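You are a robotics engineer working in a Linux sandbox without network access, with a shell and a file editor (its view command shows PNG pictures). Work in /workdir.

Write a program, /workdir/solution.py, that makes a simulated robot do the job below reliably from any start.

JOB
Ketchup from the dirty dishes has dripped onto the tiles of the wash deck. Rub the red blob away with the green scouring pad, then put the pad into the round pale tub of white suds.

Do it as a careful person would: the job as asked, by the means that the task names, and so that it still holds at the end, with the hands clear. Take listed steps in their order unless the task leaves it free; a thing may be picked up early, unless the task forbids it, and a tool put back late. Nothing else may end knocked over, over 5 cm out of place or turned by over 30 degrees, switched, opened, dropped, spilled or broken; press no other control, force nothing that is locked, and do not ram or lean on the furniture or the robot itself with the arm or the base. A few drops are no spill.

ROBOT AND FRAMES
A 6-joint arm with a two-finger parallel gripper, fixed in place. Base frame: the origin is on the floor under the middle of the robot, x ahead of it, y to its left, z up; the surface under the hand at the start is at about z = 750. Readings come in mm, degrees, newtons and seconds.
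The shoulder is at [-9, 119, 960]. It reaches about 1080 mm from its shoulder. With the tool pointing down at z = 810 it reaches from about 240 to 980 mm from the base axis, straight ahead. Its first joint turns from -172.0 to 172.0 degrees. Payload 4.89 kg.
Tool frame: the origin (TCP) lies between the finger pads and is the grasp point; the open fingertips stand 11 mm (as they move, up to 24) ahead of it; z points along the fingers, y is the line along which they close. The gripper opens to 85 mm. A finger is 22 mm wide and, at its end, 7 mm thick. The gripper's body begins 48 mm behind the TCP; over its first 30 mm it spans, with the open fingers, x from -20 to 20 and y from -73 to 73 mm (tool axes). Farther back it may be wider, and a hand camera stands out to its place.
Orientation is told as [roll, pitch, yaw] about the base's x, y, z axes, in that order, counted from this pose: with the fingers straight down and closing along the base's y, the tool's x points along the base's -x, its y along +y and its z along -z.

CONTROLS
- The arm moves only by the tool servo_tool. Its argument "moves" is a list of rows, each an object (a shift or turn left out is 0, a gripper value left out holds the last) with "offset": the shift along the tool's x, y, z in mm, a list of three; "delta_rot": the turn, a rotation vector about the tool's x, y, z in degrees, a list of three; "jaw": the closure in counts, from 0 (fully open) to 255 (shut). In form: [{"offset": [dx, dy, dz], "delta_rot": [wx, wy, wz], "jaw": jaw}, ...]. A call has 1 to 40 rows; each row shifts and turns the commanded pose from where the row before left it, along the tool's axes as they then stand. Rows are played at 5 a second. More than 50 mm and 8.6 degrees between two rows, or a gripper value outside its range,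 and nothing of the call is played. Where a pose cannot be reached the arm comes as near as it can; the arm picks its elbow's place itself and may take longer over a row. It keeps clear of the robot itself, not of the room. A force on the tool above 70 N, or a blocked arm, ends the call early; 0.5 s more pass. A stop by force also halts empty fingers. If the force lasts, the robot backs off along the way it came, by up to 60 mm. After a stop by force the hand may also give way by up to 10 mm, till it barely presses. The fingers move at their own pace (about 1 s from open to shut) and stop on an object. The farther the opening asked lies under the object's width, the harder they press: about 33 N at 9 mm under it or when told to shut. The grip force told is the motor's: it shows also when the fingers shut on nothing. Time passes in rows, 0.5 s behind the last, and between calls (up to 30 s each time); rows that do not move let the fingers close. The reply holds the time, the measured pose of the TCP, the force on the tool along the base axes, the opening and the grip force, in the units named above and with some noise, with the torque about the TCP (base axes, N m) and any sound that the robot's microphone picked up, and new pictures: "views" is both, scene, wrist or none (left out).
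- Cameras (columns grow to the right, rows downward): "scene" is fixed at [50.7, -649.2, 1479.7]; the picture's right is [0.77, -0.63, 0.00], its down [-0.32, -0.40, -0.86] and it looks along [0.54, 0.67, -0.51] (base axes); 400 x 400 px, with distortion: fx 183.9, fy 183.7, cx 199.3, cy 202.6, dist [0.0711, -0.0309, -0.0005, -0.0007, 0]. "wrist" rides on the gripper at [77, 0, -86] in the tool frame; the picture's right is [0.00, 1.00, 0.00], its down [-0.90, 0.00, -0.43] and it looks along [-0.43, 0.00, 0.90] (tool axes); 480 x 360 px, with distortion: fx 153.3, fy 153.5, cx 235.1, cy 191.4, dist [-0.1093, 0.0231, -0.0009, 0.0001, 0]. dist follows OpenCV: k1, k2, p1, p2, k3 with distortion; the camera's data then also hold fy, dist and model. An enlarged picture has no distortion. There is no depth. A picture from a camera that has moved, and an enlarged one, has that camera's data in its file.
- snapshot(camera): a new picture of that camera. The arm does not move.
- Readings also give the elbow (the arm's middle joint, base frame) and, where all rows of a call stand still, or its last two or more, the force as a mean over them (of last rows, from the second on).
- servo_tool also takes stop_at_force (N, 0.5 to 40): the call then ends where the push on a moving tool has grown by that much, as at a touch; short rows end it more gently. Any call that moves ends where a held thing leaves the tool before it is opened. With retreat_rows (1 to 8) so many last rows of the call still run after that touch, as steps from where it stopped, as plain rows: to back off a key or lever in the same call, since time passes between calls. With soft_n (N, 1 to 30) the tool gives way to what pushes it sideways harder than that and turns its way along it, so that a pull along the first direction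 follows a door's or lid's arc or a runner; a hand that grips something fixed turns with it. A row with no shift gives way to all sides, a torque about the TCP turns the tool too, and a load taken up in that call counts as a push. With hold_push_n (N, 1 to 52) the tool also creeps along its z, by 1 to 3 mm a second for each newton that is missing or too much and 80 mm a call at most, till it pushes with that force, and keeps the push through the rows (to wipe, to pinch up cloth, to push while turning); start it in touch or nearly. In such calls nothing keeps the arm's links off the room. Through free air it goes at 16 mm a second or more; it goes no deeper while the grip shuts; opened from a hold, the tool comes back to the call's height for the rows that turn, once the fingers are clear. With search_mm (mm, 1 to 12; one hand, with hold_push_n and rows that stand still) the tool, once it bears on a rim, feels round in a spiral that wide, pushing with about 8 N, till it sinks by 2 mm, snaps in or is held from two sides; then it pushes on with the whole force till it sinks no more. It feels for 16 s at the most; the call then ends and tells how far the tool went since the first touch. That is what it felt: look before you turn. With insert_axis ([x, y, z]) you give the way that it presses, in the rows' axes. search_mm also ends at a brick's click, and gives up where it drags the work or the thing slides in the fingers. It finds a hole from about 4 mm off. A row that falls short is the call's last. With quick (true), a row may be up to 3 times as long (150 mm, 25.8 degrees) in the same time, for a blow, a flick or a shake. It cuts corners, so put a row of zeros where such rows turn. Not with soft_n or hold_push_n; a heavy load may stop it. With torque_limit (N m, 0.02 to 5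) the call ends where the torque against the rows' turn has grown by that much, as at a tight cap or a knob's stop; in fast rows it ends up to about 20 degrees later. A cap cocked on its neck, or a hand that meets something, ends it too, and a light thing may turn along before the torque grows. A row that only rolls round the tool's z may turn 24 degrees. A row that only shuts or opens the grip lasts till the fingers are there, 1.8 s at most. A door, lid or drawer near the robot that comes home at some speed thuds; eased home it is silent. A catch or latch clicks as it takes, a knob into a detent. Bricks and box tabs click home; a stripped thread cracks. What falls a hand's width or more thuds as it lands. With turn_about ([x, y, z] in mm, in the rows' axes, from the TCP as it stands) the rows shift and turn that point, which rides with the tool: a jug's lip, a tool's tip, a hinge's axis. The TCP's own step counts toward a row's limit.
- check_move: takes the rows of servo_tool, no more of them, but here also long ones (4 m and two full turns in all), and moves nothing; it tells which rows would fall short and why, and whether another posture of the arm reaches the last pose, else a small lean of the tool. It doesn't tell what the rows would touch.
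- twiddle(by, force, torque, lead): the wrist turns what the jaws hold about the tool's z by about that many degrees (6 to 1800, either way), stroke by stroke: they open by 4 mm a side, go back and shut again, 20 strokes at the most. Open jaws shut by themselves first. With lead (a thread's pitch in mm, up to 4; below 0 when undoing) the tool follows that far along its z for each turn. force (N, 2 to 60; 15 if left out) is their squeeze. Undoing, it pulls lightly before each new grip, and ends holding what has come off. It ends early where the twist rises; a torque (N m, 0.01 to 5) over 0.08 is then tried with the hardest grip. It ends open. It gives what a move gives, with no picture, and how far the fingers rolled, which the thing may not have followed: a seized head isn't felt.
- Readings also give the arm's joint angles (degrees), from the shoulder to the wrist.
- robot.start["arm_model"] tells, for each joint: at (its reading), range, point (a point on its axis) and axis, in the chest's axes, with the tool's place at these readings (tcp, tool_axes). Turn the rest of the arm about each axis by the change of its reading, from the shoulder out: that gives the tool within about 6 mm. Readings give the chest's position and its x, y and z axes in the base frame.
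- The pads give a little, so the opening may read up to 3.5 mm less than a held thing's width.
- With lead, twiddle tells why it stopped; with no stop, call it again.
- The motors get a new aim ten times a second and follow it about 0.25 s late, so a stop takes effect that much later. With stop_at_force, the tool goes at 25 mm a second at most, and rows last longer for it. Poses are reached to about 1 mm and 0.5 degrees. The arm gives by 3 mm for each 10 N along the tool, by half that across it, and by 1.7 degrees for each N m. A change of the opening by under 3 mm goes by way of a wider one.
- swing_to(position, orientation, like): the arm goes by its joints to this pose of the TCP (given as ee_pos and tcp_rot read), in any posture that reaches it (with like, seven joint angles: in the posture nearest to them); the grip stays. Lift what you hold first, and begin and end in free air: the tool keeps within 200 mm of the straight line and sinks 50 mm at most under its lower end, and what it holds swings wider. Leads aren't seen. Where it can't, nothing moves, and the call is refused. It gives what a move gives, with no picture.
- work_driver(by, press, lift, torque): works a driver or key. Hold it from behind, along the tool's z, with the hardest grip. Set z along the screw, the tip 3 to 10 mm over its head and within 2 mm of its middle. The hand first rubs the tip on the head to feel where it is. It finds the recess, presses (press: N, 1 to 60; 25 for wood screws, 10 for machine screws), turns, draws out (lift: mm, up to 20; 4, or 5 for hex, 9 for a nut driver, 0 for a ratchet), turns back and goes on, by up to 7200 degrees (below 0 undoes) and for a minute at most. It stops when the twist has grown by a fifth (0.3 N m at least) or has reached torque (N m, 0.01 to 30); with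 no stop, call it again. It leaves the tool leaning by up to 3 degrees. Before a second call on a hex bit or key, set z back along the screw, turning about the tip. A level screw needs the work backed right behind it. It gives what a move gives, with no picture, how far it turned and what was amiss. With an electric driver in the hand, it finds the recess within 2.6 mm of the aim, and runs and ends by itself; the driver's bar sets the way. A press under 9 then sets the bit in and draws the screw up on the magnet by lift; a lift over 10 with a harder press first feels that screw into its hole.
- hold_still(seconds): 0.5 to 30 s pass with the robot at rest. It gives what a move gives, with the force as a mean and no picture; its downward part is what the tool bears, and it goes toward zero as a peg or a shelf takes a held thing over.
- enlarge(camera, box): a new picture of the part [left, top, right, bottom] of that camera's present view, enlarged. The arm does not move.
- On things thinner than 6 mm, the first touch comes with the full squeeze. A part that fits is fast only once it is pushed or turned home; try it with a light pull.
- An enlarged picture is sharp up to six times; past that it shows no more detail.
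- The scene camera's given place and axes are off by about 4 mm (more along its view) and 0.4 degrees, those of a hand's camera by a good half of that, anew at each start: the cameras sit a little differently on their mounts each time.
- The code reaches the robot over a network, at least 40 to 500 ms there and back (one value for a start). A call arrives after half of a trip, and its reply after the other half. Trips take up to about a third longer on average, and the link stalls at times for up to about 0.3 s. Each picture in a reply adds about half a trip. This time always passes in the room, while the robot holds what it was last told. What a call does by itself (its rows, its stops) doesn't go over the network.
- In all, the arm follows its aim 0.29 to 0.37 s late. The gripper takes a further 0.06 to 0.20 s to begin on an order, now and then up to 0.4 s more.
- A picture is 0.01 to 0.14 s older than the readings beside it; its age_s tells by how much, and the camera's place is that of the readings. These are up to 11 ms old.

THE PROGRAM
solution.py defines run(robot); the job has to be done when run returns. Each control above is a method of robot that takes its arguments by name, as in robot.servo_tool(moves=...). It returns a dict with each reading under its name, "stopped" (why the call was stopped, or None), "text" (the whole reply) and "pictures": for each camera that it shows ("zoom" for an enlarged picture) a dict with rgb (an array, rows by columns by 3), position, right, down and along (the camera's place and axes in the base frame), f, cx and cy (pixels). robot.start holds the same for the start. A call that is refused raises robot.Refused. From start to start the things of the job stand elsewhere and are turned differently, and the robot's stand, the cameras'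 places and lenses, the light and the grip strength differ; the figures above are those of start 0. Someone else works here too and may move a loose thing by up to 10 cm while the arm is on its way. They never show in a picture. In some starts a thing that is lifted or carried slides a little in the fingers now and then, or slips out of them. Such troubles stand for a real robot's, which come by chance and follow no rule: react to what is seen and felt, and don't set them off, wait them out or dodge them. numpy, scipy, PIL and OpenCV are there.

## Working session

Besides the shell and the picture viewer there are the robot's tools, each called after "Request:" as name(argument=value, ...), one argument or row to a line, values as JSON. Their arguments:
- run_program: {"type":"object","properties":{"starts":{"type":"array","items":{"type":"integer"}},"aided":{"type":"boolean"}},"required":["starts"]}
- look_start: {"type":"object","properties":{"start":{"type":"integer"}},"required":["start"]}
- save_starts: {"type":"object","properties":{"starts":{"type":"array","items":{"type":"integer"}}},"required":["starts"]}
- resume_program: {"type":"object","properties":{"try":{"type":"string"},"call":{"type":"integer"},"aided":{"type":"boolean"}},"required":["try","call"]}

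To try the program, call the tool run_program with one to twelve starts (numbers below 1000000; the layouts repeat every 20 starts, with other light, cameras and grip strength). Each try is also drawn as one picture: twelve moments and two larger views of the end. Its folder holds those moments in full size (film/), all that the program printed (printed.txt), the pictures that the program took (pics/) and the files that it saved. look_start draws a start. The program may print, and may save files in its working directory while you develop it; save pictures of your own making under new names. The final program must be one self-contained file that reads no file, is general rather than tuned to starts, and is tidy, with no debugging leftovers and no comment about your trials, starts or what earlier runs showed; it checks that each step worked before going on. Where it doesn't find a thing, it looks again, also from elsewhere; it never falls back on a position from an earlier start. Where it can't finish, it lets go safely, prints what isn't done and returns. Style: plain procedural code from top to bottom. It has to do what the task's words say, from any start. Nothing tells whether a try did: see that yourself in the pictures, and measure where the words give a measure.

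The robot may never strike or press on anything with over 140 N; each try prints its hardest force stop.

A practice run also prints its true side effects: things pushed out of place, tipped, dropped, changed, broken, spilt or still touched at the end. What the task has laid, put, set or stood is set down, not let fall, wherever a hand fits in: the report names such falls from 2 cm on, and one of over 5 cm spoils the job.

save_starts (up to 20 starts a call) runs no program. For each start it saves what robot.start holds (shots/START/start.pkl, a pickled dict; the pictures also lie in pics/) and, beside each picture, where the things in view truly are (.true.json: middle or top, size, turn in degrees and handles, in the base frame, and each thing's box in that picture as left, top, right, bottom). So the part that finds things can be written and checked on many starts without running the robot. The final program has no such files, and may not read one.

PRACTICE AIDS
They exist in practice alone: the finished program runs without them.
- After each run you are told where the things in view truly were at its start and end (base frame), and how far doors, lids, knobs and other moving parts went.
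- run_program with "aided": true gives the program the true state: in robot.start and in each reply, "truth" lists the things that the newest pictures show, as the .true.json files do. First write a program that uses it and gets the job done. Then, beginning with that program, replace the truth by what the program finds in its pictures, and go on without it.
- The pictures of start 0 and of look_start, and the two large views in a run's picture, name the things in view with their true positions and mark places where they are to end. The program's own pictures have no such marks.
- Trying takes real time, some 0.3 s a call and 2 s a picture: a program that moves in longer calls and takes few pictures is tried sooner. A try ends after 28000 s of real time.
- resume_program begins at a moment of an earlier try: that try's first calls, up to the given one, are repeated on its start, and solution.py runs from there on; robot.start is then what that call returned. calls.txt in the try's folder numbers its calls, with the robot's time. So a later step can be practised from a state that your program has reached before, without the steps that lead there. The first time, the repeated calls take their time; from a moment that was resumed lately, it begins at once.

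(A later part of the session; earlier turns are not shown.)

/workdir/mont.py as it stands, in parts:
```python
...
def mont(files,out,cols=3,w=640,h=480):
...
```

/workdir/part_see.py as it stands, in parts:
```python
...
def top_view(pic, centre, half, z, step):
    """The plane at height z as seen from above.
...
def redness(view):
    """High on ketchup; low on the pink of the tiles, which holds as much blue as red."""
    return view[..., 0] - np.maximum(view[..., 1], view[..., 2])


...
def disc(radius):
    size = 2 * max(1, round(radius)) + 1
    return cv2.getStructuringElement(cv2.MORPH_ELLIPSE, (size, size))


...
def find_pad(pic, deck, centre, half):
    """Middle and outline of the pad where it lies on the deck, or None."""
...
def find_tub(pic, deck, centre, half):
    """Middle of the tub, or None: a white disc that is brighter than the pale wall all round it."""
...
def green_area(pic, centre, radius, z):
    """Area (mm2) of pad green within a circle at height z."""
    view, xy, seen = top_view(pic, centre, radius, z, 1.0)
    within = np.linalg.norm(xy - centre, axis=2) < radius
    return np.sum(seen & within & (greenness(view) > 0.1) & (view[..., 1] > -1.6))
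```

```bash
cd /workdir && cat runs/009_start1/solution.py && ls runs/009_start1 runs/009_start1/pics && cat runs/009_start1/printed.txt | head -100
```

```text
import numpy as np, cv2, pickle
from scipy.spatial.transform import Rotation as Rot
R0=np.diag([-1.,1.,-1.])
def pose(r):
    return np.array(r['ee_pos'],float), Rot.from_euler('xyz',r['tcp_rot'],degrees=True).as_matrix()@R0
def ori(yaw=0,lean=0,lean_dir=0):
    ax=np.array([np.sin(np.radians(lean_dir)),-np.cos(np.radians(lean_dir)),0])
    return Rot.from_rotvec(ax*np.radians(lean)).as_matrix()@Rot.from_euler('z',yaw,degrees=True).as_matrix()@R0
def rows_to(p,R,p1,R1,step=40,turn=7,jaw=None):
    rv=Rot.from_matrix(R.T@R1).as_rotvec()
    n=max(1,int(np.ceil(max(np.linalg.norm(p1-p)/step,np.degrees(np.linalg.norm(rv))/turn))))
    out=[]
    for i in range(n):
        Ri=R@Rot.from_rotvec(rv*i/n).as_matrix()
        row={'offset':(Ri.T@(p1-p)/n).tolist(),'delta_rot':np.degrees(rv/n).tolist()}
        if jaw is not None: row['jaw']=jaw
        out.append(row)
    return out
def project(pic,P):
    d=np.asarray(P,float)-pic['position']
    z=d@pic['along']; x=d@pic['right']/z; y=d@pic['down']/z
    if pic.get('dist') is not None:
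        k1,k2,p1,p2,k3=pic['dist']; r2=x*x+y*y; g=1+r2*(k1+r2*(k2+r2*k3))
        x,y=x*g+2*p1*x*y+p2*(r2+2*x*x), y*g+p1*(r2+2*y*y)+2*p2*x*y
    return pic['cx']+pic['f']*x, pic['cy']+pic.get('fy',pic['f'])*y
def topview(pic,c,half,z,res=1.):
    g=np.arange(-half,half+.01,res)
    X,Y=np.meshgrid(c[0]+g,c[1]+g,indexing='ij')
    u,v=project(pic,np.dstack([X,Y,np.full_like(X,z)]))
    return cv2.remap(np.asarray(pic['rgb'],np.uint8),u.astype('f4'),v.astype('f4'),cv2.INTER_LINEAR),X,Y
def run(robot):
    r=robot.start
    T={t['name']:t for t in r['truth']}
    cp,cR=pose(r)
    def show(tag):
        print(tag,r['t'],r['ee_pos'],'cmd',cp.round(1),'F',r.get('mean force') or r['ft_force'],'w',r['gripper_width'],r['grip_force'],(r['stopped'] or '')[:50],r.get('sound',''),end=' ')
        for t in r.get('truth') or []:
            T[t['name']]=t
            if t['name']=='scouring pad': print('PAD',t['centre'],t['top_z'],end='')
        print()
    def path(pts,R1,views='wrist',step=40,tag='go',**k):
        nonlocal r,cp,cR
        rows=[]
        for p1 in pts:
            p1=np.array(p1,float); rows+=rows_to(cp,cR,p1,R1,step); cp,cR=p1,R1
        r=robot.servo_tool(moves=rows+[{}]*2,views=views,**k)
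        if r['stopped']: cp,cR=pose(r)
        elif 'hold_push_n' in k: cp[2]=r['ee_pos'][2]-.3*k['hold_push_n']
        show(tag)
    def go(p1,R1,**k): path([p1],R1,**k)
    def do(tag,rows,views='wrist',**k):
        nonlocal r
        r=robot.servo_tool(moves=rows,views=views,**k); show(tag)
    def zoom(P,h=14):
        u,v=project(robot.start['pictures']['scene'],P)
        z=robot.enlarge(camera='scene',box=[int(u-h),int(v-h),int(u+h),int(v+h)])
    def ramp(a,b,n): return [{'jaw':int(k)} for k in np.linspace(a,b,n)]+[{}]*2
    go([820,40,1080],ori(0,10,0))
    im,X,Y=topview(r['pictures']['wrist'],[760,100],200,750)
    im=im.astype(float); m=im[...,0]>1.3*np.maximum(im[...,1],im[...,2])+10
    b=np.array([X[m].mean(),Y[m].mean(),0]); print('blob',b,m.sum(),np.ptp(X[m]),np.ptp(Y[m]))
    def inspect():
        go(b+[40,0,860],ori())
        u,v=project(r['pictures']['wrist'],b+[0,0,750])
        robot.enlarge(camera='wrist',box=[int(u-80),int(v-60),int(u+80),int(v+60)])
    inspect()
    def pick(R):
        c=np.array(T['scouring pad']['centre'])
        go([c[0]-3,c[1],840],R)
        im,X,Y=topview(r['pictures']['wrist'],c,60,762); im=im.astype(float)
        m=((im[...,1]>1.15*im[...,0])&(im[...,1]>1.1*im[...,2])&(im[...,1]>40)).astype('u1')
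        m=cv2.morphologyEx(m,cv2.MORPH_CLOSE,np.ones((7,7)))
        cs=max(cv2.findContours(m,0,1)[0],key=cv2.contourArea); mm=cv2.moments(cs)
        yaw=np.degrees(.5*np.arctan2(2*mm['mu11'],mm['mu02']-mm['mu20'])); R=ori(yaw)
        path([[c[0]-3,c[1],820],[c[0]-3,c[1],772]],R,step=15,views='none')
        go([c[0]-3,c[1],755],R,step=3,stop_at_force=3,views='none',tag='touch')
        go([c[0]-3,c[1],775],R,views='none')
        do('firm',ramp(70,205,6),views='none')
        go([c[0]-3,c[1],805],R,step=8)
        return R
    R=pick(ori(-20))
    k=int(round(robot.start['ee_pos'][0]))
    zc,j,F={373:(781,150,3),532:(783,165,4),499:(780,135,3)}[k]
    path([b+[0,0,805]],R,step=25,views='none')
    go(b+[0,0,zc+1],R,step=8,views='none')
    do('open',ramp(205,50,5))
    go(b+[0,0,zc],R,views='none')
    do('light',ramp(70,j,4))
    zoom(b+[0,0,760])
    ux,uy=R[:,0],R[:,1]
    for rad in (8,18,28):
        z=cp[2]
        pts=[b+[0,0,z]+rad*(np.cos(a)*ux+np.sin(a)*uy) for a in np.linspace(0,4*np.pi,25)]
        path(pts,R,step=40,hold_push_n=F,tag='rub')
    zoom(b+[0,0,760])
    path([b+[0,100,cp[2]]],R,step=12,hold_push_n=F,tag='park')
    go(b+[0,100,cp[2]+3],R,views='none')
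    do('open',ramp(j,0,5))
    go(b+[0,100,860],R,step=20,views='none')
    inspect()
    R=pick(R)
    t=np.array(T['soap tub']['centre'])
    go([cp[0],cp[1],875],R,step=15)
    go([t[0],t[1],875],R,step=25)
    go([t[0],t[1],835],R,step=10)
    zoom(t,25)
    go([t[0],t[1],800],R,step=5,stop_at_force=3)
    go([t[0],t[1],782],R,step=5,stop_at_force=3)
    zoom(t,25)
    do('open',ramp(205,50,6))
    go([t[0],t[1],900],R,step=10)
    zoom(t,25)
    inspect()
    go([820,40,1080],ori(0,10,0))
runs/009_start1:
calls.txt
film
film.png
pics
printed.txt
solution.py

runs/009_start1/pics:
000_scene.json
000_scene.png
000_wrist.json
000_wrist.png
001_wrist.json
001_wrist.png
002_wrist.json
002_wrist.png
004_zoom.json
004_zoom.png
005_wrist.json
005_wrist.png
012_wrist.json
012_wrist.png
016_wrist.json
016_wrist.png
018_wrist.json
018_wrist.png
020_zoom.json
020_zoom.png
021_wrist.json
021_wrist.png
023_wrist.json
023_wrist.png
025_wrist.json
025_wrist.png
027_zoom.json
027_zoom.png
028_wrist.json
028_wrist.png
030_wrist.json
030_wrist.png
033_wrist.json
033_wrist.png
034_zoom.json
034_zoom.png
035_wrist.json
035_wrist.png
042_wrist.json
042_wrist.png
044_wrist.json
044_wrist.png
045_wrist.json
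045_wrist.png
047_wrist.json
047_wrist.png
048_zoom.json
048_zoom.png
049_wrist.json
049_wrist.png
050_wrist.json
050_wrist.png
052_zoom.json
052_zoom.png
053_wrist.json
053_wrist.png
054_wrist.json
054_wrist.png
056_zoom.json
056_zoom.png
057_wrist.json
057_wrist.png
058_zoom.json
058_zoom.png
059_wrist.json
059_wrist.png
go 3.1 [821.9, 39.8, 1079.6] cmd [ 820.   40. 1080.] F [0.55, 0.64, 0.1] w 85.1 0.1   PAD [905.0, 205.0, 761.0] 775.0
blob [702.65633803  98.42112676   0.        ] 710 26.0 33.0
go 5.8 [742.2, 97.9, 856.8] cmd [742.7  98.4 860. ] F [0.24, 0.17, -0.34] w 85.1 0.0   PAD [905.0, 205.0, 761.0] 775.0
go 8.0 [900.7, 200.8, 838.4] cmd [902. 205. 840.] F [0.61, 0.74, 0.66] w 85.1 0.0   PAD [905.0, 205.0, 761.0] 775.0
go 10.2 [901.9, 204.8, 771.4] cmd [902. 205. 772.] F [0.36, 0.03, -0.4] w 85.1 0.0   PAD [905.0, 205.0, 761.0] 775.0
touch 12.0 [901.6, 203.3, 760.7] cmd [901.6 203.3 760.7] F [-0.3, -0.3, 0.6] w 85.1 0.2 stopped in row 6: the force on the tool changed by  PAD [905.0, 205.0, 761.0] 775.0
go 13.3 [902.1, 206.0, 774.5] cmd [902. 205. 775.] F [0.02, 0.07, 0.43] w 85.1 0.0   PAD [905.0, 205.0, 761.0] 775.0
firm 17.6 [902.5, 205.3, 775.7] cmd [902. 205. 775.] F [0.07, 0.15, 0.32] w 18.5 8.2   PAD [905.0, 203.0, 767.0] 785.0
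go 19.4 [902.6, 205.4, 805.1] cmd [902. 205. 805.] F [0.02, 0.1, 0.22] w 18.5 8.0   PAD [904.0, 203.0, 797.0] 814.0
go 22.5 [702.8, 100.6, 806.9] cmd [702.7  98.4 805. ] F [-0.57, 0.03, 0.05] w 18.5 8.1   PAD [705.0, 98.0, 798.0] 816.0
go 24.1 [702.7, 99.3, 785.5] cmd [702.7  98.4 784. ] F [0.06, -0.34, -0.2] w 18.5 7.4   PAD [705.0, 97.0, 777.0] 795.0
open 27.0 [702.5, 99.6, 784.6] cmd [702.7  98.4 784. ] F [0.14, 0.08, 0.14] w 68.9 0.1   PAD [703.0, 96.0, 761.0] 775.0
go 28.2 [702.5, 99.6, 784.6] cmd [702.7  98.4 783. ] F [0.17, -0.13, 0.01] w 68.9 0.1   PAD [703.0, 96.0, 761.0] 775.0
light 31.3 [702.2, 98.8, 785.4] cmd [702.7  98.4 783. ] F [-0.08, -0.15, 2.0] w 29.5 4.3   PAD [703.0, 98.0, 760.0] 775.0
rub 37.4 [695.0, 101.7, 783.8] cmd [695.3 101.5 782.6] F [0.42, -1.91, 3.48] w 29.5 4.3   PAD [697.0, 100.0, 760.0] 776.0
rub 43.5 [685.6, 105.2, 782.4] cmd [686.  105.3 781.2] F [0.18, -1.42, 3.81] w 29.5 4.1   PAD [687.0, 103.0, 760.0] 776.0
rub 49.6 [676.1, 109.2, 782.1] cmd [676.8 109.1 780.9] F [0.26, -1.51, 3.76] w 29.5 4.2   PAD [677.0, 107.0, 760.0] 776.0
park 52.3 [702.7, 198.5, 780.9] cmd [702.7 198.4 779.7] F [-0.38, -1.8, 4.22] w 29.5 4.3   PAD [703.0, 196.0, 760.0] 776.0
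go 53.6 [703.0, 199.1, 784.5] cmd [702.7 198.4 782.7] F [-0.1, -1.02, 2.15] w 29.5 3.8   PAD [703.0, 198.0, 760.0] 775.0
open 56.6 [702.7, 199.4, 783.2] cmd [702.7 198.4 782.7] F [0.08, -0.39, 0.67] w 85.1 0.1   PAD [703.0, 196.0, 761.0] 775.0
go 58.5 [701.9, 200.4, 861.1] cmd [702.7 198.4 860. ] F [-0.1, -0.11, 0.07] w 85.1 0.0   PAD [703.0, 196.0, 761.0] 775.0
go 60.4 [743.0, 99.9, 861.0] cmd [742.7  98.4 860. ] F [0.06, -0.72, 0.35] w 85.1 0.1   PAD [703.0, 196.0, 761.0] 775.0
go 62.3 [699.6, 198.1, 840.5] cmd [700. 196. 840.] F [-0.16, 0.39, -0.29] w 85.1 0.1   PAD [703.0, 196.0, 761.0] 775.0
go 64.6 [699.6, 197.0, 772.3] cmd [700. 196. 772.] F [0.34, 0.06, -0.18] w 85.1 0.0   PAD [703.0, 196.0, 761.0] 775.0
touch 66.4 [699.6, 196.7, 761.0] cmd [699.6 196.7 761. ] F [-0.3, -0.7, 0.5] w 85.1 0.1 stopped in row 6: the force on the tool changed by  PAD [703.0, 196.0, 761.0] 775.0
go 67.6 [700.5, 196.8, 775.6] cmd [700. 196. 775.] F [-0.47, -0.12, 0.07] w 85.1 0.1   PAD [703.0, 196.0, 761.0] 775.0
firm 72.4 [700.5, 197.0, 775.4] cmd [700. 196. 775.] F [0.05, -0.02, 0.2] w 18.5 8.2   PAD [702.0, 195.0, 766.0] 784.0
go 74.3 [700.6, 196.0, 806.4] cmd [700. 196. 805.] F [0.19, -0.14, 0.02] w 18.5 8.4   PAD [702.0, 194.0, 797.0] 815.0
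go 76.3 [700.6, 196.2, 876.5] cmd [700. 196. 875.] F [-0.12, -0.19, -0.16] w 18.5 8.2   PAD [702.0, 194.0, 867.0] 885.0
go 80.0 [884.0, -53.7, 875.4] cmd [884. -54. 875.] F [0.4, -0.05, 0.24] w 18.5 8.1   PAD [886.0, -56.0, 866.0] 884.0
go 81.9 [884.3, -53.6, 836.7] cmd [884. -54. 835.] F [0.42, -0.19, -0.31] w 18.5 8.2   PAD [886.0, -56.0, 827.0] 845.0
go 84.4 [884.2, -54.2, 800.6] cmd [884. -54. 800.] F [-0.15, -0.25, 0.24] w 18.5 7.9   PAD [886.0, -56.0, 791.0] 809.0
go 86.3 [884.0, -54.0, 782.3] cmd [884. -54. 782.] F [-0.44, 0.07, 0.0] w 18.5 7.8   PAD [886.0, -56.0, 773.0] 791.0
open 89.7 [884.0, -54.1, 782.7] cmd [884. -54. 782.] F [0.08, -0.2, 0.34] w 68.9 0.4   PAD [885.0, -57.0, 799.0] 812.0
go 93.2 [883.9, -54.2, 900.8] cmd [884. -54. 900.] F [0.14, 0.05, 0.43] w 68.9 0.0   PAD [885.0, -57.0, 797.0] 811.0
go 95.6 [741.7, 96.3, 859.6] cmd [742.7  98.4 860. ] F [-0.09, 0.13, -0.27] w 68.9 0.1   PAD [885.0, -57.0, 797.0] 811.0
go 98.1 [818.9, 38.1, 1081.5] cmd [ 820.   40. 1080.] F [0.02, -0.27, 0.63] w 68.9 0.0   PAD [885.0, -57.0, 797.0] 811.0
```

View /workdir/runs/009_start1/film.png

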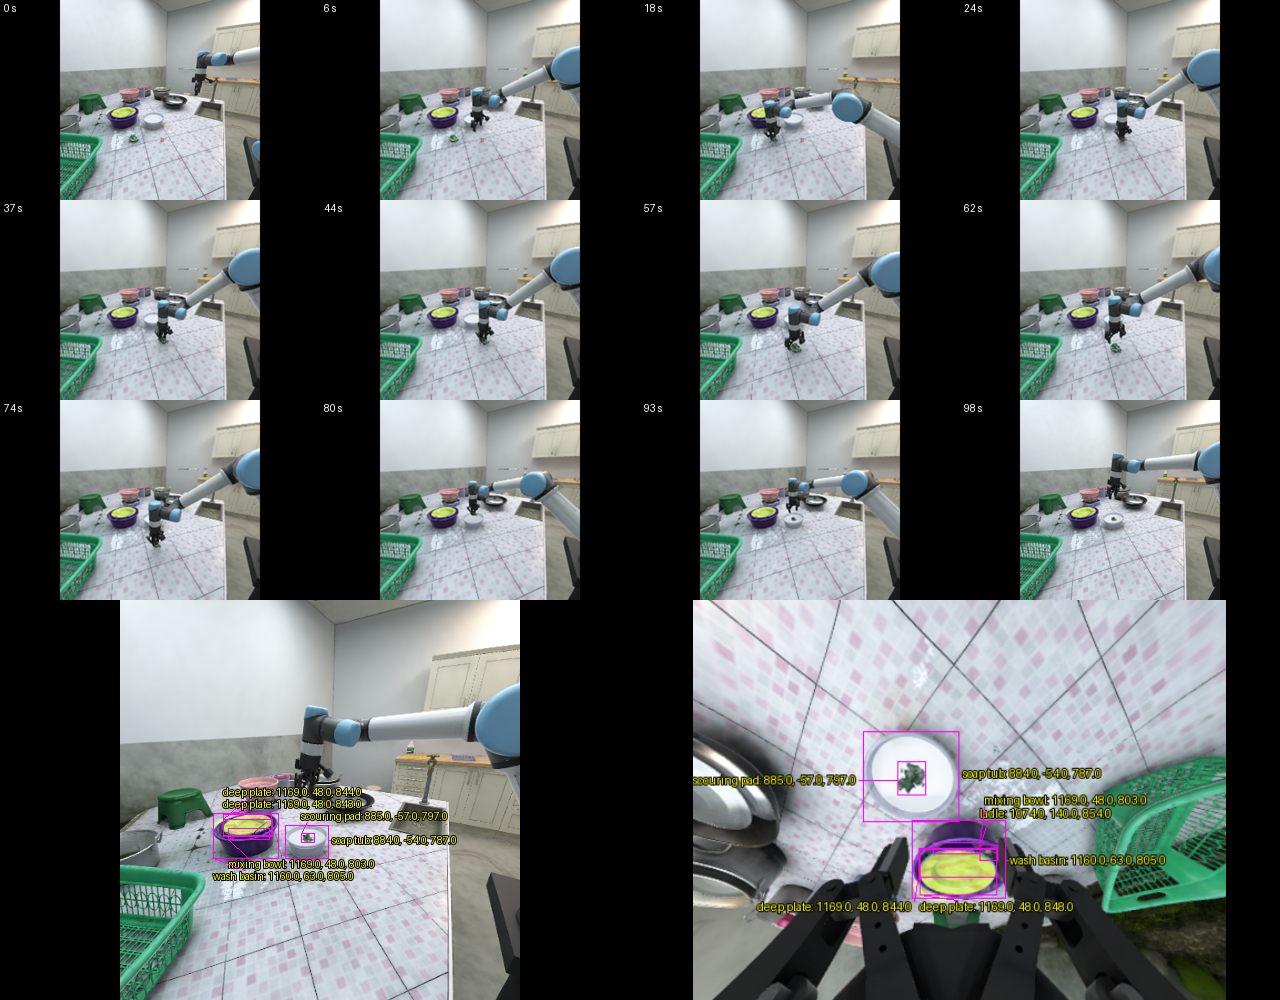

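```bash
cd /workdir && cat mont.py && cat runs/009_start1/pics/034_zoom.json && cat runs/009_start1/pics/045_wrist.json && ls runs && ls runs/004_start0/pics runs/005_start0/pics runs/007_start0/pics | grep -v json | tr '\n' ' ' && python3 -c "
import pickle
s=pickle.load(open('shots/0/start.pkl','rb'))
print(s.keys()); print(s['text']); print({k:(v if k!='rgb' else v.shape) for k,v in s['pictures']['wrist'].items()})
"
```

```text
import sys,cv2,numpy as np
def mont(files,out,cols=3,w=640,h=480):
    ims=[]
    for f in files:
        im=cv2.imread(f) if isinstance(f,str) else f
        s=min(w/im.shape[1],h/im.shape[0]); im=cv2.resize(im,None,fx=s,fy=s,interpolation=cv2.INTER_CUBIC if s>1 else cv2.INTER_AREA)
        c=np.zeros((h,w,3),np.uint8); c[:im.shape[0],:im.shape[1]]=im[:h,:w]
        if isinstance(f,str): cv2.putText(c,f.replace('runs/','').replace('/pics',''),(4,14),0,.45,(0,255,255),1)
        ims.append(c)
    while len(ims)%cols: ims.append(np.zeros((h,w,3),np.uint8))
    cv2.imwrite(out,np.vstack([np.hstack(ims[i:i+cols]) for i in range(0,len(ims),cols)]))
if __name__=='__main__':
    cols=int(sys.argv[2]); w=int(sys.argv[3])
    mont(sys.argv[4:],sys.argv[1],cols,w,w*3//4)
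{"position": [667.6, 100.8, 947.8], "right": [0.0053, 1.0, 0.0025], "down": [0.9036, -0.0059, 0.4282], "along": [0.4282, 0.0, -0.9036], "f": 425.9, "cx": 249.8, "cy": 307.4, "age_s": 0.049}{"position": [815.7, -21.1, 962.2], "right": [0.4187, 0.9081, -0.0031], "down": [0.8202, -0.3768, 0.4305], "along": [0.3898, -0.1828, -0.9026], "f": 153.3, "cx": 235.1, "cy": 191.4, "fy": 153.5, "dist": [-0.1093, 0.0231, -0.0009, 0.0001, 0], "model": "radial", "age_s": 0.03}002_start0
003_start0
004_start0
005_start0
005_start1
006_start0
006_start1
006_start2
007_start0
007_start1
007_start2
008_start0
008_start1
008_start2
009_start0
009_start1
009_start2
010_start10
010_start11
010_start12
010_start3
010_start4
010_start5
010_start6
010_start7
010_start8
010_start9
011_start13
011_start14
011_start15
011_start16
011_start17
011_start18
011_start19
011_start20
011_start21
011_start22
runs/004_start0/pics: 000_scene.png 000_wrist.png 001_wrist.png 002_wrist.png 004_wrist.png 005_zoom.png 006_wrist.png 008_zoom.png 009_wrist.png 010_zoom.png 011_wrist.png 012_wrist.png 014_wrist.png 015_zoom.png 016_wrist.png 018_zoom.png 019_wrist.png 020_wrist.png 021_zoom.png 022_wrist.png 024_wrist.png 025_wrist.png 027_zoom.png 028_wrist.png 029_wrist.png 030_zoom.png 031_wrist.png 033_wrist.png 034_wrist.png 036_zoom.png 037_wrist.png 038_wrist.png 039_zoom.png 040_wrist.png 042_wrist.png 043_wrist.png 044_wrist.png 046_wrist.png 047_zoom.png 049_wrist.png 050_scene.png 050_wrist.png 051_zoom.png  runs/005_start0/pics: 000_scene.png 000_wrist.png 001_wrist.png 002_wrist.png 004_wrist.png 005_wrist.png 006_wrist.png 008_wrist.png 009_wrist.png 010_wrist.png 012_zoom.png 013_wrist.png 014_zoom.png 015_wrist.png 017_wrist.png 018_wrist.png 019_wrist.png 021_wrist.png 022_wrist.png 023_wrist.png 025_zoom.png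 026_wrist.png 027_zoom.png 028_wrist.png 030_wrist.png 031_zoom.png 032_wrist.png 033_wrist.png 035_wrist.png 036_zoom.png 037_wrist.png 039_wrist.png 040_zoom.png 041_wrist.png 042_wrist.png 044_wrist.png 045_zoom.png 046_wrist.png 048_wrist.png 049_zoom.png 050_wrist.png  runs/007_start0/pics: 000_scene.png 000_wrist.png 001_wrist.png 002_wrist.png 006_wrist.png 008_zoom.png 009_wrist.png 010_zoom.png 011_wrist.png 015_zoom.png 019_zoom.png 022_zoom.png 026_wrist.png 027_wrist.png 028_wrist.png 030_zoom.png 031_wrist.png 032_zoom.png 033_wrist.png 035_wrist.png 036_zoom.png 037_wrist.png 038_wrist.png 040_zoom.png 041_wrist.png 042_zoom.png 043_wrist.png 045_wrist.png 046_zoom.png 047_wrist.png dict_keys(['stopped', 'text', 't', 'ee_pos', 'tcp_rot', 'ft_force', 'torque', 'gripper_width', 'grip_force', 'joint angles', 'elbow', 'chest position', 'chest axes', 'pictures', 'arm_model'])
t: 0.0
ee_pos: [373.4, 336.5, 1065.5]
tcp_rot: [0.0, 0.0, 0.0]
ft_force: [0.1, -0.2, -0.2]
torque: [-0.01, 0.02, -0.01]
gripper_width: 85.3
grip_force: 0.1
joint angles: [30.1, -6.1, 0.0, 107.1, 101.0, 90.0, 30.1]
elbow: [17.4, -16.7, 1382.7]
chest position: [0.0, 0.0, 959.9]
chest axes: [[1.0, -0.0002, 0.0], [0.0002, 1.0, 0.0], [0.0, 0.0, 1.0]]
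{'position': array([ 296.8,  337.4, 1151.5]), 'right': array([-5.e-04,  1.e+00,  2.e-04]), 'down': array([9.034e-01, 4.000e-04, 4.289e-01]), 'along': array([ 4.289e-01,  4.000e-04, -9.034e-01]), 'f': 153.3, 'cx': 235.1, 'cy': 191.4, 'fy': 153.5, 'dist': array([-1.093e-01,  2.310e-02, -9.000e-04,  1.000e-04,  0.000e+00]), 'model': 'radial', 'age_s': 0.103, 'rgb': (360, 480, 3)}
```

```bash
cd /workdir && cat > loadpic.py <<'EOF'
import json,numpy as np
from PIL import Image
def load(path):
    path=path.replace('.png','')
    j=json.load(open(path+'.json'))
    pic={k:(np.array(v) if isinstance(v,list) else v) for k,v in j.items()}
    pic['rgb']=np.array(Image.open(path+'.png').convert('RGB'))
    return pic
def foot(pic,z=750):
    h,w=pic['rgb'].shape[:2]
    d=pic['along']+pic['right']*(w/2-pic['cx'])/pic['f']+pic['down']*(h/2-pic['cy'])/pic['f']
    return (pic['position']+d*(z-pic['position'][2])/d[2])[:2]
EOF
cat > t2.py <<'EOF'
from loadpic import *; from part_see import *; from data import D; from mont import mont
import glob
ims=[]
def one(pic,name):
    c=foot(pic)
    view,xy,seen=top_view(pic,c,75,750.5,0.5)
    red=cv2.GaussianBlur(redness(view),(0,0),1.0)
    red[cv2.erode(seen.astype('u1'),disc(3))==0]=0
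    return c,view,xy,seen,red
files=['runs/009_start0/pics/034_zoom','runs/009_start1/pics/034_zoom','runs/009_start2/pics/034_zoom','runs/009_start1/pics/004_zoom','runs/004_start0/pics/021_zoom','runs/004_start0/pics/030_zoom','runs/004_start0/pics/039_zoom','runs/005_start0/pics/031_zoom','runs/007_start0/pics/036_zoom','runs/007_start0/pics/046_zoom']
import os
for f in files:
    if not os.path.exists(f+'.png'): print('no',f); continue
    pic=load(f)
    c,view,xy,seen,red=one(pic,f)
    print(f,c.round(),pic['position'],red.max().round(3),[(red>t).sum()*.25 for t in (.06,.08,.1,.13,.2)])
    a=np.clip(np.exp(view)*180,0,255).astype('u1')[...,::-1].copy()
    b=cv2.applyColorMap(np.clip(red*255/.25,0,255).astype('u1'),cv2.COLORMAP_JET)
    ims+= [a,b]
mont(ims,'v/res.png',6,300,300)
for k,d in D.items():
    pic=d['blobzoom'][0]
    c,view,xy,seen,red=one(pic,k)
    far=np.linalg.norm(xy-c,axis=2)>35
    print(k,red[far].max().round(3),np.percentile(red[far&seen],99.9).round(3),red.max().round(2),(red>.13).sum()*.25)
EOF
python3 t2.py
```

```text
runs/009_start0/pics/034_zoom [690.  47.] [656.4  48.  947.5] 0.092 [np.float64(445.25), np.float64(39.5), np.float64(0.0), np.float64(0.0), np.float64(0.0)]
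runs/009_start1/pics/034_zoom [697.  97.] [667.6 100.8 947.8] 0.088 [np.float64(376.75), np.float64(24.0), np.float64(0.0), np.float64(0.0), np.float64(0.0)]
no runs/009_start2/pics/034_zoom
runs/009_start1/pics/004_zoom [697.  97.] [666.8  99.1 943.5] 1.791 [np.float64(1444.75), np.float64(985.5), np.float64(921.0), np.float64(886.0), np.float64(819.5)]
runs/004_start0/pics/021_zoom [695.  58.] [  50.7 -649.2 1479.7] 1.407 [np.float64(2695.0), np.float64(2074.5), np.float64(1871.0), np.float64(1771.5), np.float64(1491.75)]
runs/004_start0/pics/030_zoom [695.  58.] [  50.7 -649.2 1479.7] 1.418 [np.float64(2789.75), np.float64(2171.5), np.float64(1967.5), np.float64(1851.0), np.float64(1505.25)]
runs/004_start0/pics/039_zoom [695.  58.] [  50.7 -649.2 1479.7] 1.43 [np.float64(2842.75), np.float64(2283.5), np.float64(2084.5), np.float64(1939.5), np.float64(1347.0)]
runs/005_start0/pics/031_zoom [695.  59.] [  50.7 -649.2 1479.7] 0.621 [np.float64(642.0), np.float64(105.25), np.float64(16.0), np.float64(14.25), np.float64(10.0)]
runs/007_start0/pics/036_zoom [695.  59.] [  50.7 -649.2 1479.7] 0.493 [np.float64(911.75), np.float64(226.5), np.float64(90.0), np.float64(66.25), np.float64(35.75)]
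runs/007_start0/pics/046_zoom [695.  59.] [  50.7 -649.2 1479.7] 0.656 [np.float64(830.5), np.float64(159.0), np.float64(35.75), np.float64(28.75), np.float64(21.25)]
3 0.094 0.083 1.78 805.75
4 0.096 0.087 1.82 918.75
5 0.092 0.082 1.81 870.25
6 0.093 0.086 1.81 904.25
7 0.099 0.087 1.82 920.25
8 0.093 0.083 1.79 873.75
9 0.092 0.083 1.8 888.75
10 0.092 0.084 1.81 874.75
11 0.096 0.087 1.8 902.5
12 0.095 0.086 1.77 890.25
13 0.093 0.086 1.81 959.5
14 0.096 0.084 1.8 898.5
15 0.098 0.087 1.8 882.75
16 0.091 0.084 1.79 885.75
17 0.096 0.084 1.78 872.25
18 0.094 0.086 1.81 913.5
19 0.095 0.087 1.82 907.75
20 0.09 0.082 1.79 890.75
21 0.099 0.09 1.79 902.0
22 0.093 0.087 1.81 944.25
```

View /workdir/v/res.png

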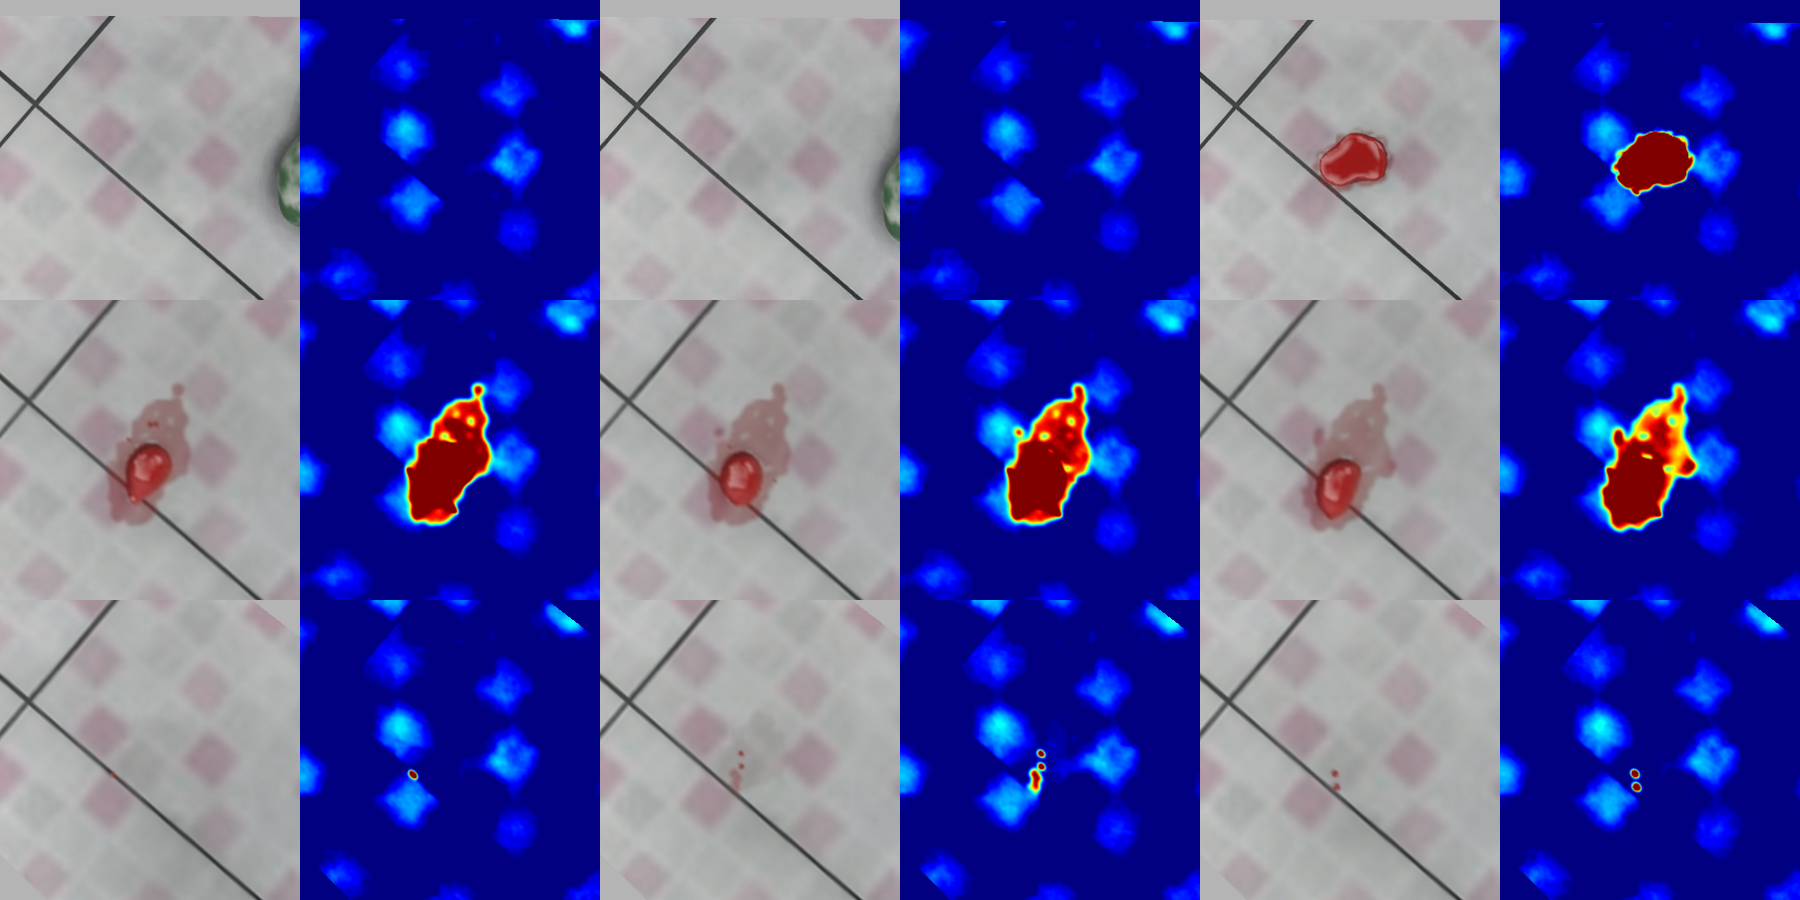

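```bash
cd /workdir && cat > t3.py <<'EOF'
from loadpic import *; from part_see import *; from data import D; from mont import mont
import glob,re
print({t:(D[3][t][2].get('ee_pos'),D[3][t][2].get('tcp_rot')) for t in D[3]})
for s in (0,1,2):
    txt=open(f'runs/009_start{s}/printed.txt').read().splitlines()
    last=[l for l in txt if l.startswith('go')][-6]
    tub=np.array([float(x) for x in re.search(r'cmd \[(.*?)\]',last).group(1).split()])[:2]
    print('start',s,'tub',tub)
    for f in sorted(glob.glob(f'runs/009_start{s}/pics/*_wrist.png')):
        pic=load(f)
        t=find_tub(pic,750,tub,150); sc=find_tub.score
        cam=pic['position']; fw=pic['along']*[1,1,0]; fw/=np.linalg.norm(fw); tcp=cam+fw*77-[0,0,86]
        p=find_pad(pic,750,tcp[:2],180)
        print(f[-13:-4],tcp.round(),'tub',None if t is None else (t-tub).round(),f'{sc:.2f}/{find_tub.second:.2f}','pad',None if p is None else (p['xy'].round(1),round(p['yaw']),round(p['area'])),'green',green_area(pic,tub,85,804))
EOF
python3 t3.py
```

```text
{'survey': ([819.1, 41.2, 1078.6], [0.1, -10.0, -0.2]), 'blob': ([743.8, 96.3, 858.6], [0.1, 0.0, -0.2]), 'blobzoom': (None, None), 'padfar': ([866.9, 195.2, 898.8], [0.1, 0.0, -0.2]), 'pad': ([884.2, 204.4, 829.9], [0.0, 0.2, -20.0]), 'up': ([854.1, 206.7, 885.4], [-0.1, 0.2, -20.0]), 'tub': ([798.0, -122.5, 883.8], [-0.1, 0.2, -20.0])}
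start 0 tub [ 784. -229.]
000_wrist [ 374.  337. 1066.] tub [-238.   62.] 0.62/0.53 pad None green 0
001_wrist [ 808.   40. 1065.] tub [-6. -0.] 0.97/0.65 pad (array([895.9, 151.6]), -14, 4188) green 0
002_wrist [734.  47. 860.] tub [ -3. -16.] 0.84/0.56 pad None green 0
005_wrist [899. 155. 841.] tub None 0.39/0.35 pad (array([898.1, 156.1]), -20, 4276) green 0
012_wrist [901. 156. 805.] tub None 0.20/0.20 pad (array([894.7, 152.5]), -11, 2435) green 0
016_wrist [694.  49. 782.] tub None -0.00/0.00 pad (array([689. ,  45.3]), -28, 4367) green 0
019_wrist [693.  49. 781.] tub None 0.08/0.00 pad (array([688.4,  46.9]), -23, 3777) green 0
021_wrist [686.  52. 775.] tub None 0.00/-0.00 pad (array([684.5,  48.1]), -21, 4080) green 0
023_wrist [677.  56. 774.] tub None -0.00/0.00 pad (array([675.7,  51.3]), -22, 4049) green 0
025_wrist [668.  59. 774.] tub None 0.00/-0.00 pad (array([667.3,  54.8]), -22, 4087) green 0
028_wrist [694. 148. 773.] tub None 0.00/0.00 pad (array([693.3, 143.3]), -23, 4144) green 0
030_wrist [694. 149. 776.] tub None 0.00/-0.00 pad (array([690.8, 145.5]), -25, 4387) green 0
033_wrist [733.  48. 862.] tub [ -3. -16.] 0.81/0.54 pad (array([690.3, 142.9]), -24, 4447) green 0
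035_wrist [693. 146. 840.] tub None 0.37/0.36 pad (array([689.8, 145.7]), -23, 4216) green 0
042_wrist [693. 147. 805.] tub None 0.14/0.11 pad None green 0
044_wrist [693. 147. 875.] tub [ -6. -20.] 0.67/0.50 pad None green 0
045_wrist [ 784. -228.  874.] tub [-3.  4.] 0.97/0.58 pad None green 3458
047_wrist [ 784. -227.  834.] tub [-3.  2.] 0.94/0.57 pad None green 2977
049_wrist [ 784. -227.  800.] tub [-6.  4.] 0.93/0.39 pad (array([ 810.9, -243.8]), -26, 2208) green 713
051_wrist [ 784. -227.  782.] tub [-3.  4.] 0.93/0.35 pad None green 0
053_wrist [ 784. -227.  781.] tub None 0.59/0.25 pad (array([ 822. , -252.4]), -45, 8958) green 1913
055_wrist [ 784. -227.  899.] tub [-3.  2.] 0.95/0.54 pad (array([ 794.9, -237.5]), -41, 4710) green 1919
057_wrist [733.  46. 860.] tub [ 4. -8.] 0.98/0.57 pad None green 1845
060_wrist [ 806.   40. 1065.] tub [-6. -0.] 0.98/0.63 pad None green 1737
start 1 tub [884. -54.]
000_wrist [ 534. -183. 1092.] tub [ 2. -0.] 0.99/0.58 pad None green 0
001_wrist [ 809.   41. 1066.] tub [2. 2.] 0.97/0.56 pad None green 0
002_wrist [744.  99. 858.] tub None 0.55/0.49 pad None green 0
005_wrist [902. 201. 839.] tub None 0.59/0.48 pad (array([905.7, 203.3]), -20, 4243) green 0
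012_wrist [904. 206. 806.] tub None 0.51/0.38 pad (array([905.3, 200.2]), -7, 2294) green 0
016_wrist [704. 100. 785.] tub None 0.23/0.23 pad (array([704.4,  94.6]), -24, 4321) green 0
018_wrist [704.  99. 786.] tub None 0.20/0.16 pad (array([703. ,  94.7]), -23, 3579) green 0
021_wrist [696. 102. 784.] tub None 0.19/0.13 pad (array([698. ,  96.5]), -21, 3710) green 0
023_wrist [687. 106. 783.] tub None 0.16/0.08 pad (array([687.8, 100.2]), -21, 3688) green 0
025_wrist [677. 110. 783.] tub None -0.00/-0.00 pad (array([678.1, 103.9]), -21, 3677) green 0
028_wrist [704. 199. 782.] tub None 0.20/0.19 pad (array([704. , 193.2]), -21, 3684) green 0
030_wrist [704. 200. 784.] tub None 0.00/-0.00 pad (array([704. , 194.4]), -23, 4315) green 0
033_wrist [745. 101. 862.] tub None 0.55/0.50 pad (array([704.6, 194. ]), -21, 4412) green 0
035_wrist [701. 198. 841.] tub None 0.50/0.39 pad (array([703.6, 194.4]), -22, 4238) green 0
042_wrist [702. 196. 807.] tub None 0.35/0.33 pad None green 0
044_wrist [702. 196. 877.] tub None 0.49/0.47 pad None green 0
045_wrist [885. -54. 876.] tub [ 4. -0.] 0.96/0.49 pad None green 3007
047_wrist [886. -53. 837.] tub [ 4. -3.] 0.91/0.58 pad None green 2920
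049_wrist [886. -54. 801.] tub [ 4. -0.] 0.91/0.51 pad (array([919.4, -72.9]), -24, 2006) green 670
050_wrist [885. -54. 783.] tub [ 4. -0.] 0.91/0.41 pad None green 0
053_wrist [885. -54. 783.] tub None 0.58/0.42 pad None green 1982
054_wrist [885. -54. 901.] tub [ 2. -0.] 0.96/0.52 pad (array([902.3, -66.9]), -38, 4829) green 1966
057_wrist [743.  97. 860.] tub None 0.58/0.52 pad None green 0
059_wrist [ 806.   39. 1068.] tub [2. 2.] 0.97/0.57 pad (array([904.3, -70. ]), -38, 3425) green 1908
start 2 tub [ 818. -130.]
000_wrist [ 500. -188. 1107.] tub [-0. -0.] 0.98/0.53 pad None green 0
001_wrist [ 807.   37. 1065.] tub [-0. -3.] 0.99/0.56 pad None green 0
002_wrist [738.  99. 863.] tub [  4. -13.] 0.99/0.57 pad None green 0
005_wrist [902. 203. 841.] tub None 0.23/0.22 pad (array([904.5, 204. ]), -20, 4402) green 0
012_wrist [902. 203. 806.] tub None 0.24/0.19 pad (array([904.9, 200.8]), -18, 2620) green 0
016_wrist [699.  97. 782.] tub None 0.27/0.25 pad (array([697.9,  94.6]), -25, 4570) green 0
019_wrist [699.  97. 782.] tub None 0.29/0.27 pad (array([696.9,  94.5]), -27, 4098) green 0
022_wrist [691. 100. 777.] tub None 0.29/0.18 pad (array([691.8,  96.3]), -27, 4226) green 0
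024_wrist [682. 104. 774.] tub None 0.20/0.13 pad (array([683.3,  98.7]), -30, 4452) green 0
026_wrist [673. 108. 774.] tub None 0.22/0.15 pad (array([674.8, 105.3]), -27, 4212) green 0
029_wrist [698. 195. 774.] tub None 0.00/-0.00 pad (array([699. , 191.1]), -28, 4354) green 0
032_wrist [699. 196. 776.] tub None 0.00/0.00 pad (array([697.4, 193.7]), -27, 4630) green 0
035_wrist [737.  96. 860.] tub [  4. -10.] 0.99/0.52 pad (array([695.3, 195.7]), -26, 4593) green 0
037_wrist [693. 194. 840.] tub None 0.43/0.42 pad (array([695.9, 194.6]), -26, 4408) green 0
045_wrist [695. 195. 806.] tub None 0.55/0.36 pad None green 0
046_wrist [695. 193. 877.] tub None 0.48/0.48 pad None green 0
047_wrist [ 817. -131.  874.] tub [ 2. -0.] 0.98/0.54 pad None green 3202
049_wrist [ 817. -132.  835.] tub [2. 7.] 0.90/0.55 pad None green 2997
051_wrist [ 818. -132.  800.] tub [2. 2.] 0.92/0.44 pad (array([ 852.8, -156.1]), -33, 3000) green 939
053_wrist [ 817. -132.  783.] tub [ 4. -0.] 0.87/0.42 pad None green 0
055_wrist [ 817. -132.  783.] tub [-0.  7.] 0.74/0.36 pad None green 2120
057_wrist [ 818. -131.  900.] tub [ 2. -0.] 0.96/0.62 pad (array([ 834.1, -144.3]), -44, 4735) green 1929
059_wrist [739.  98. 860.] tub [  4. -13.] 0.99/0.56 pad None green 1783
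062_wrist [ 809.   38. 1067.] tub [-0. -3.] 0.99/0.57 pad None green 1836
```

```bash
cd /workdir && python3 mont.py v/m.png 4 480 runs/009_start1/pics/{005,012,016,018,033,044,045,047,049,053,054,057}_wrist.png
```

```text
(no output)
```

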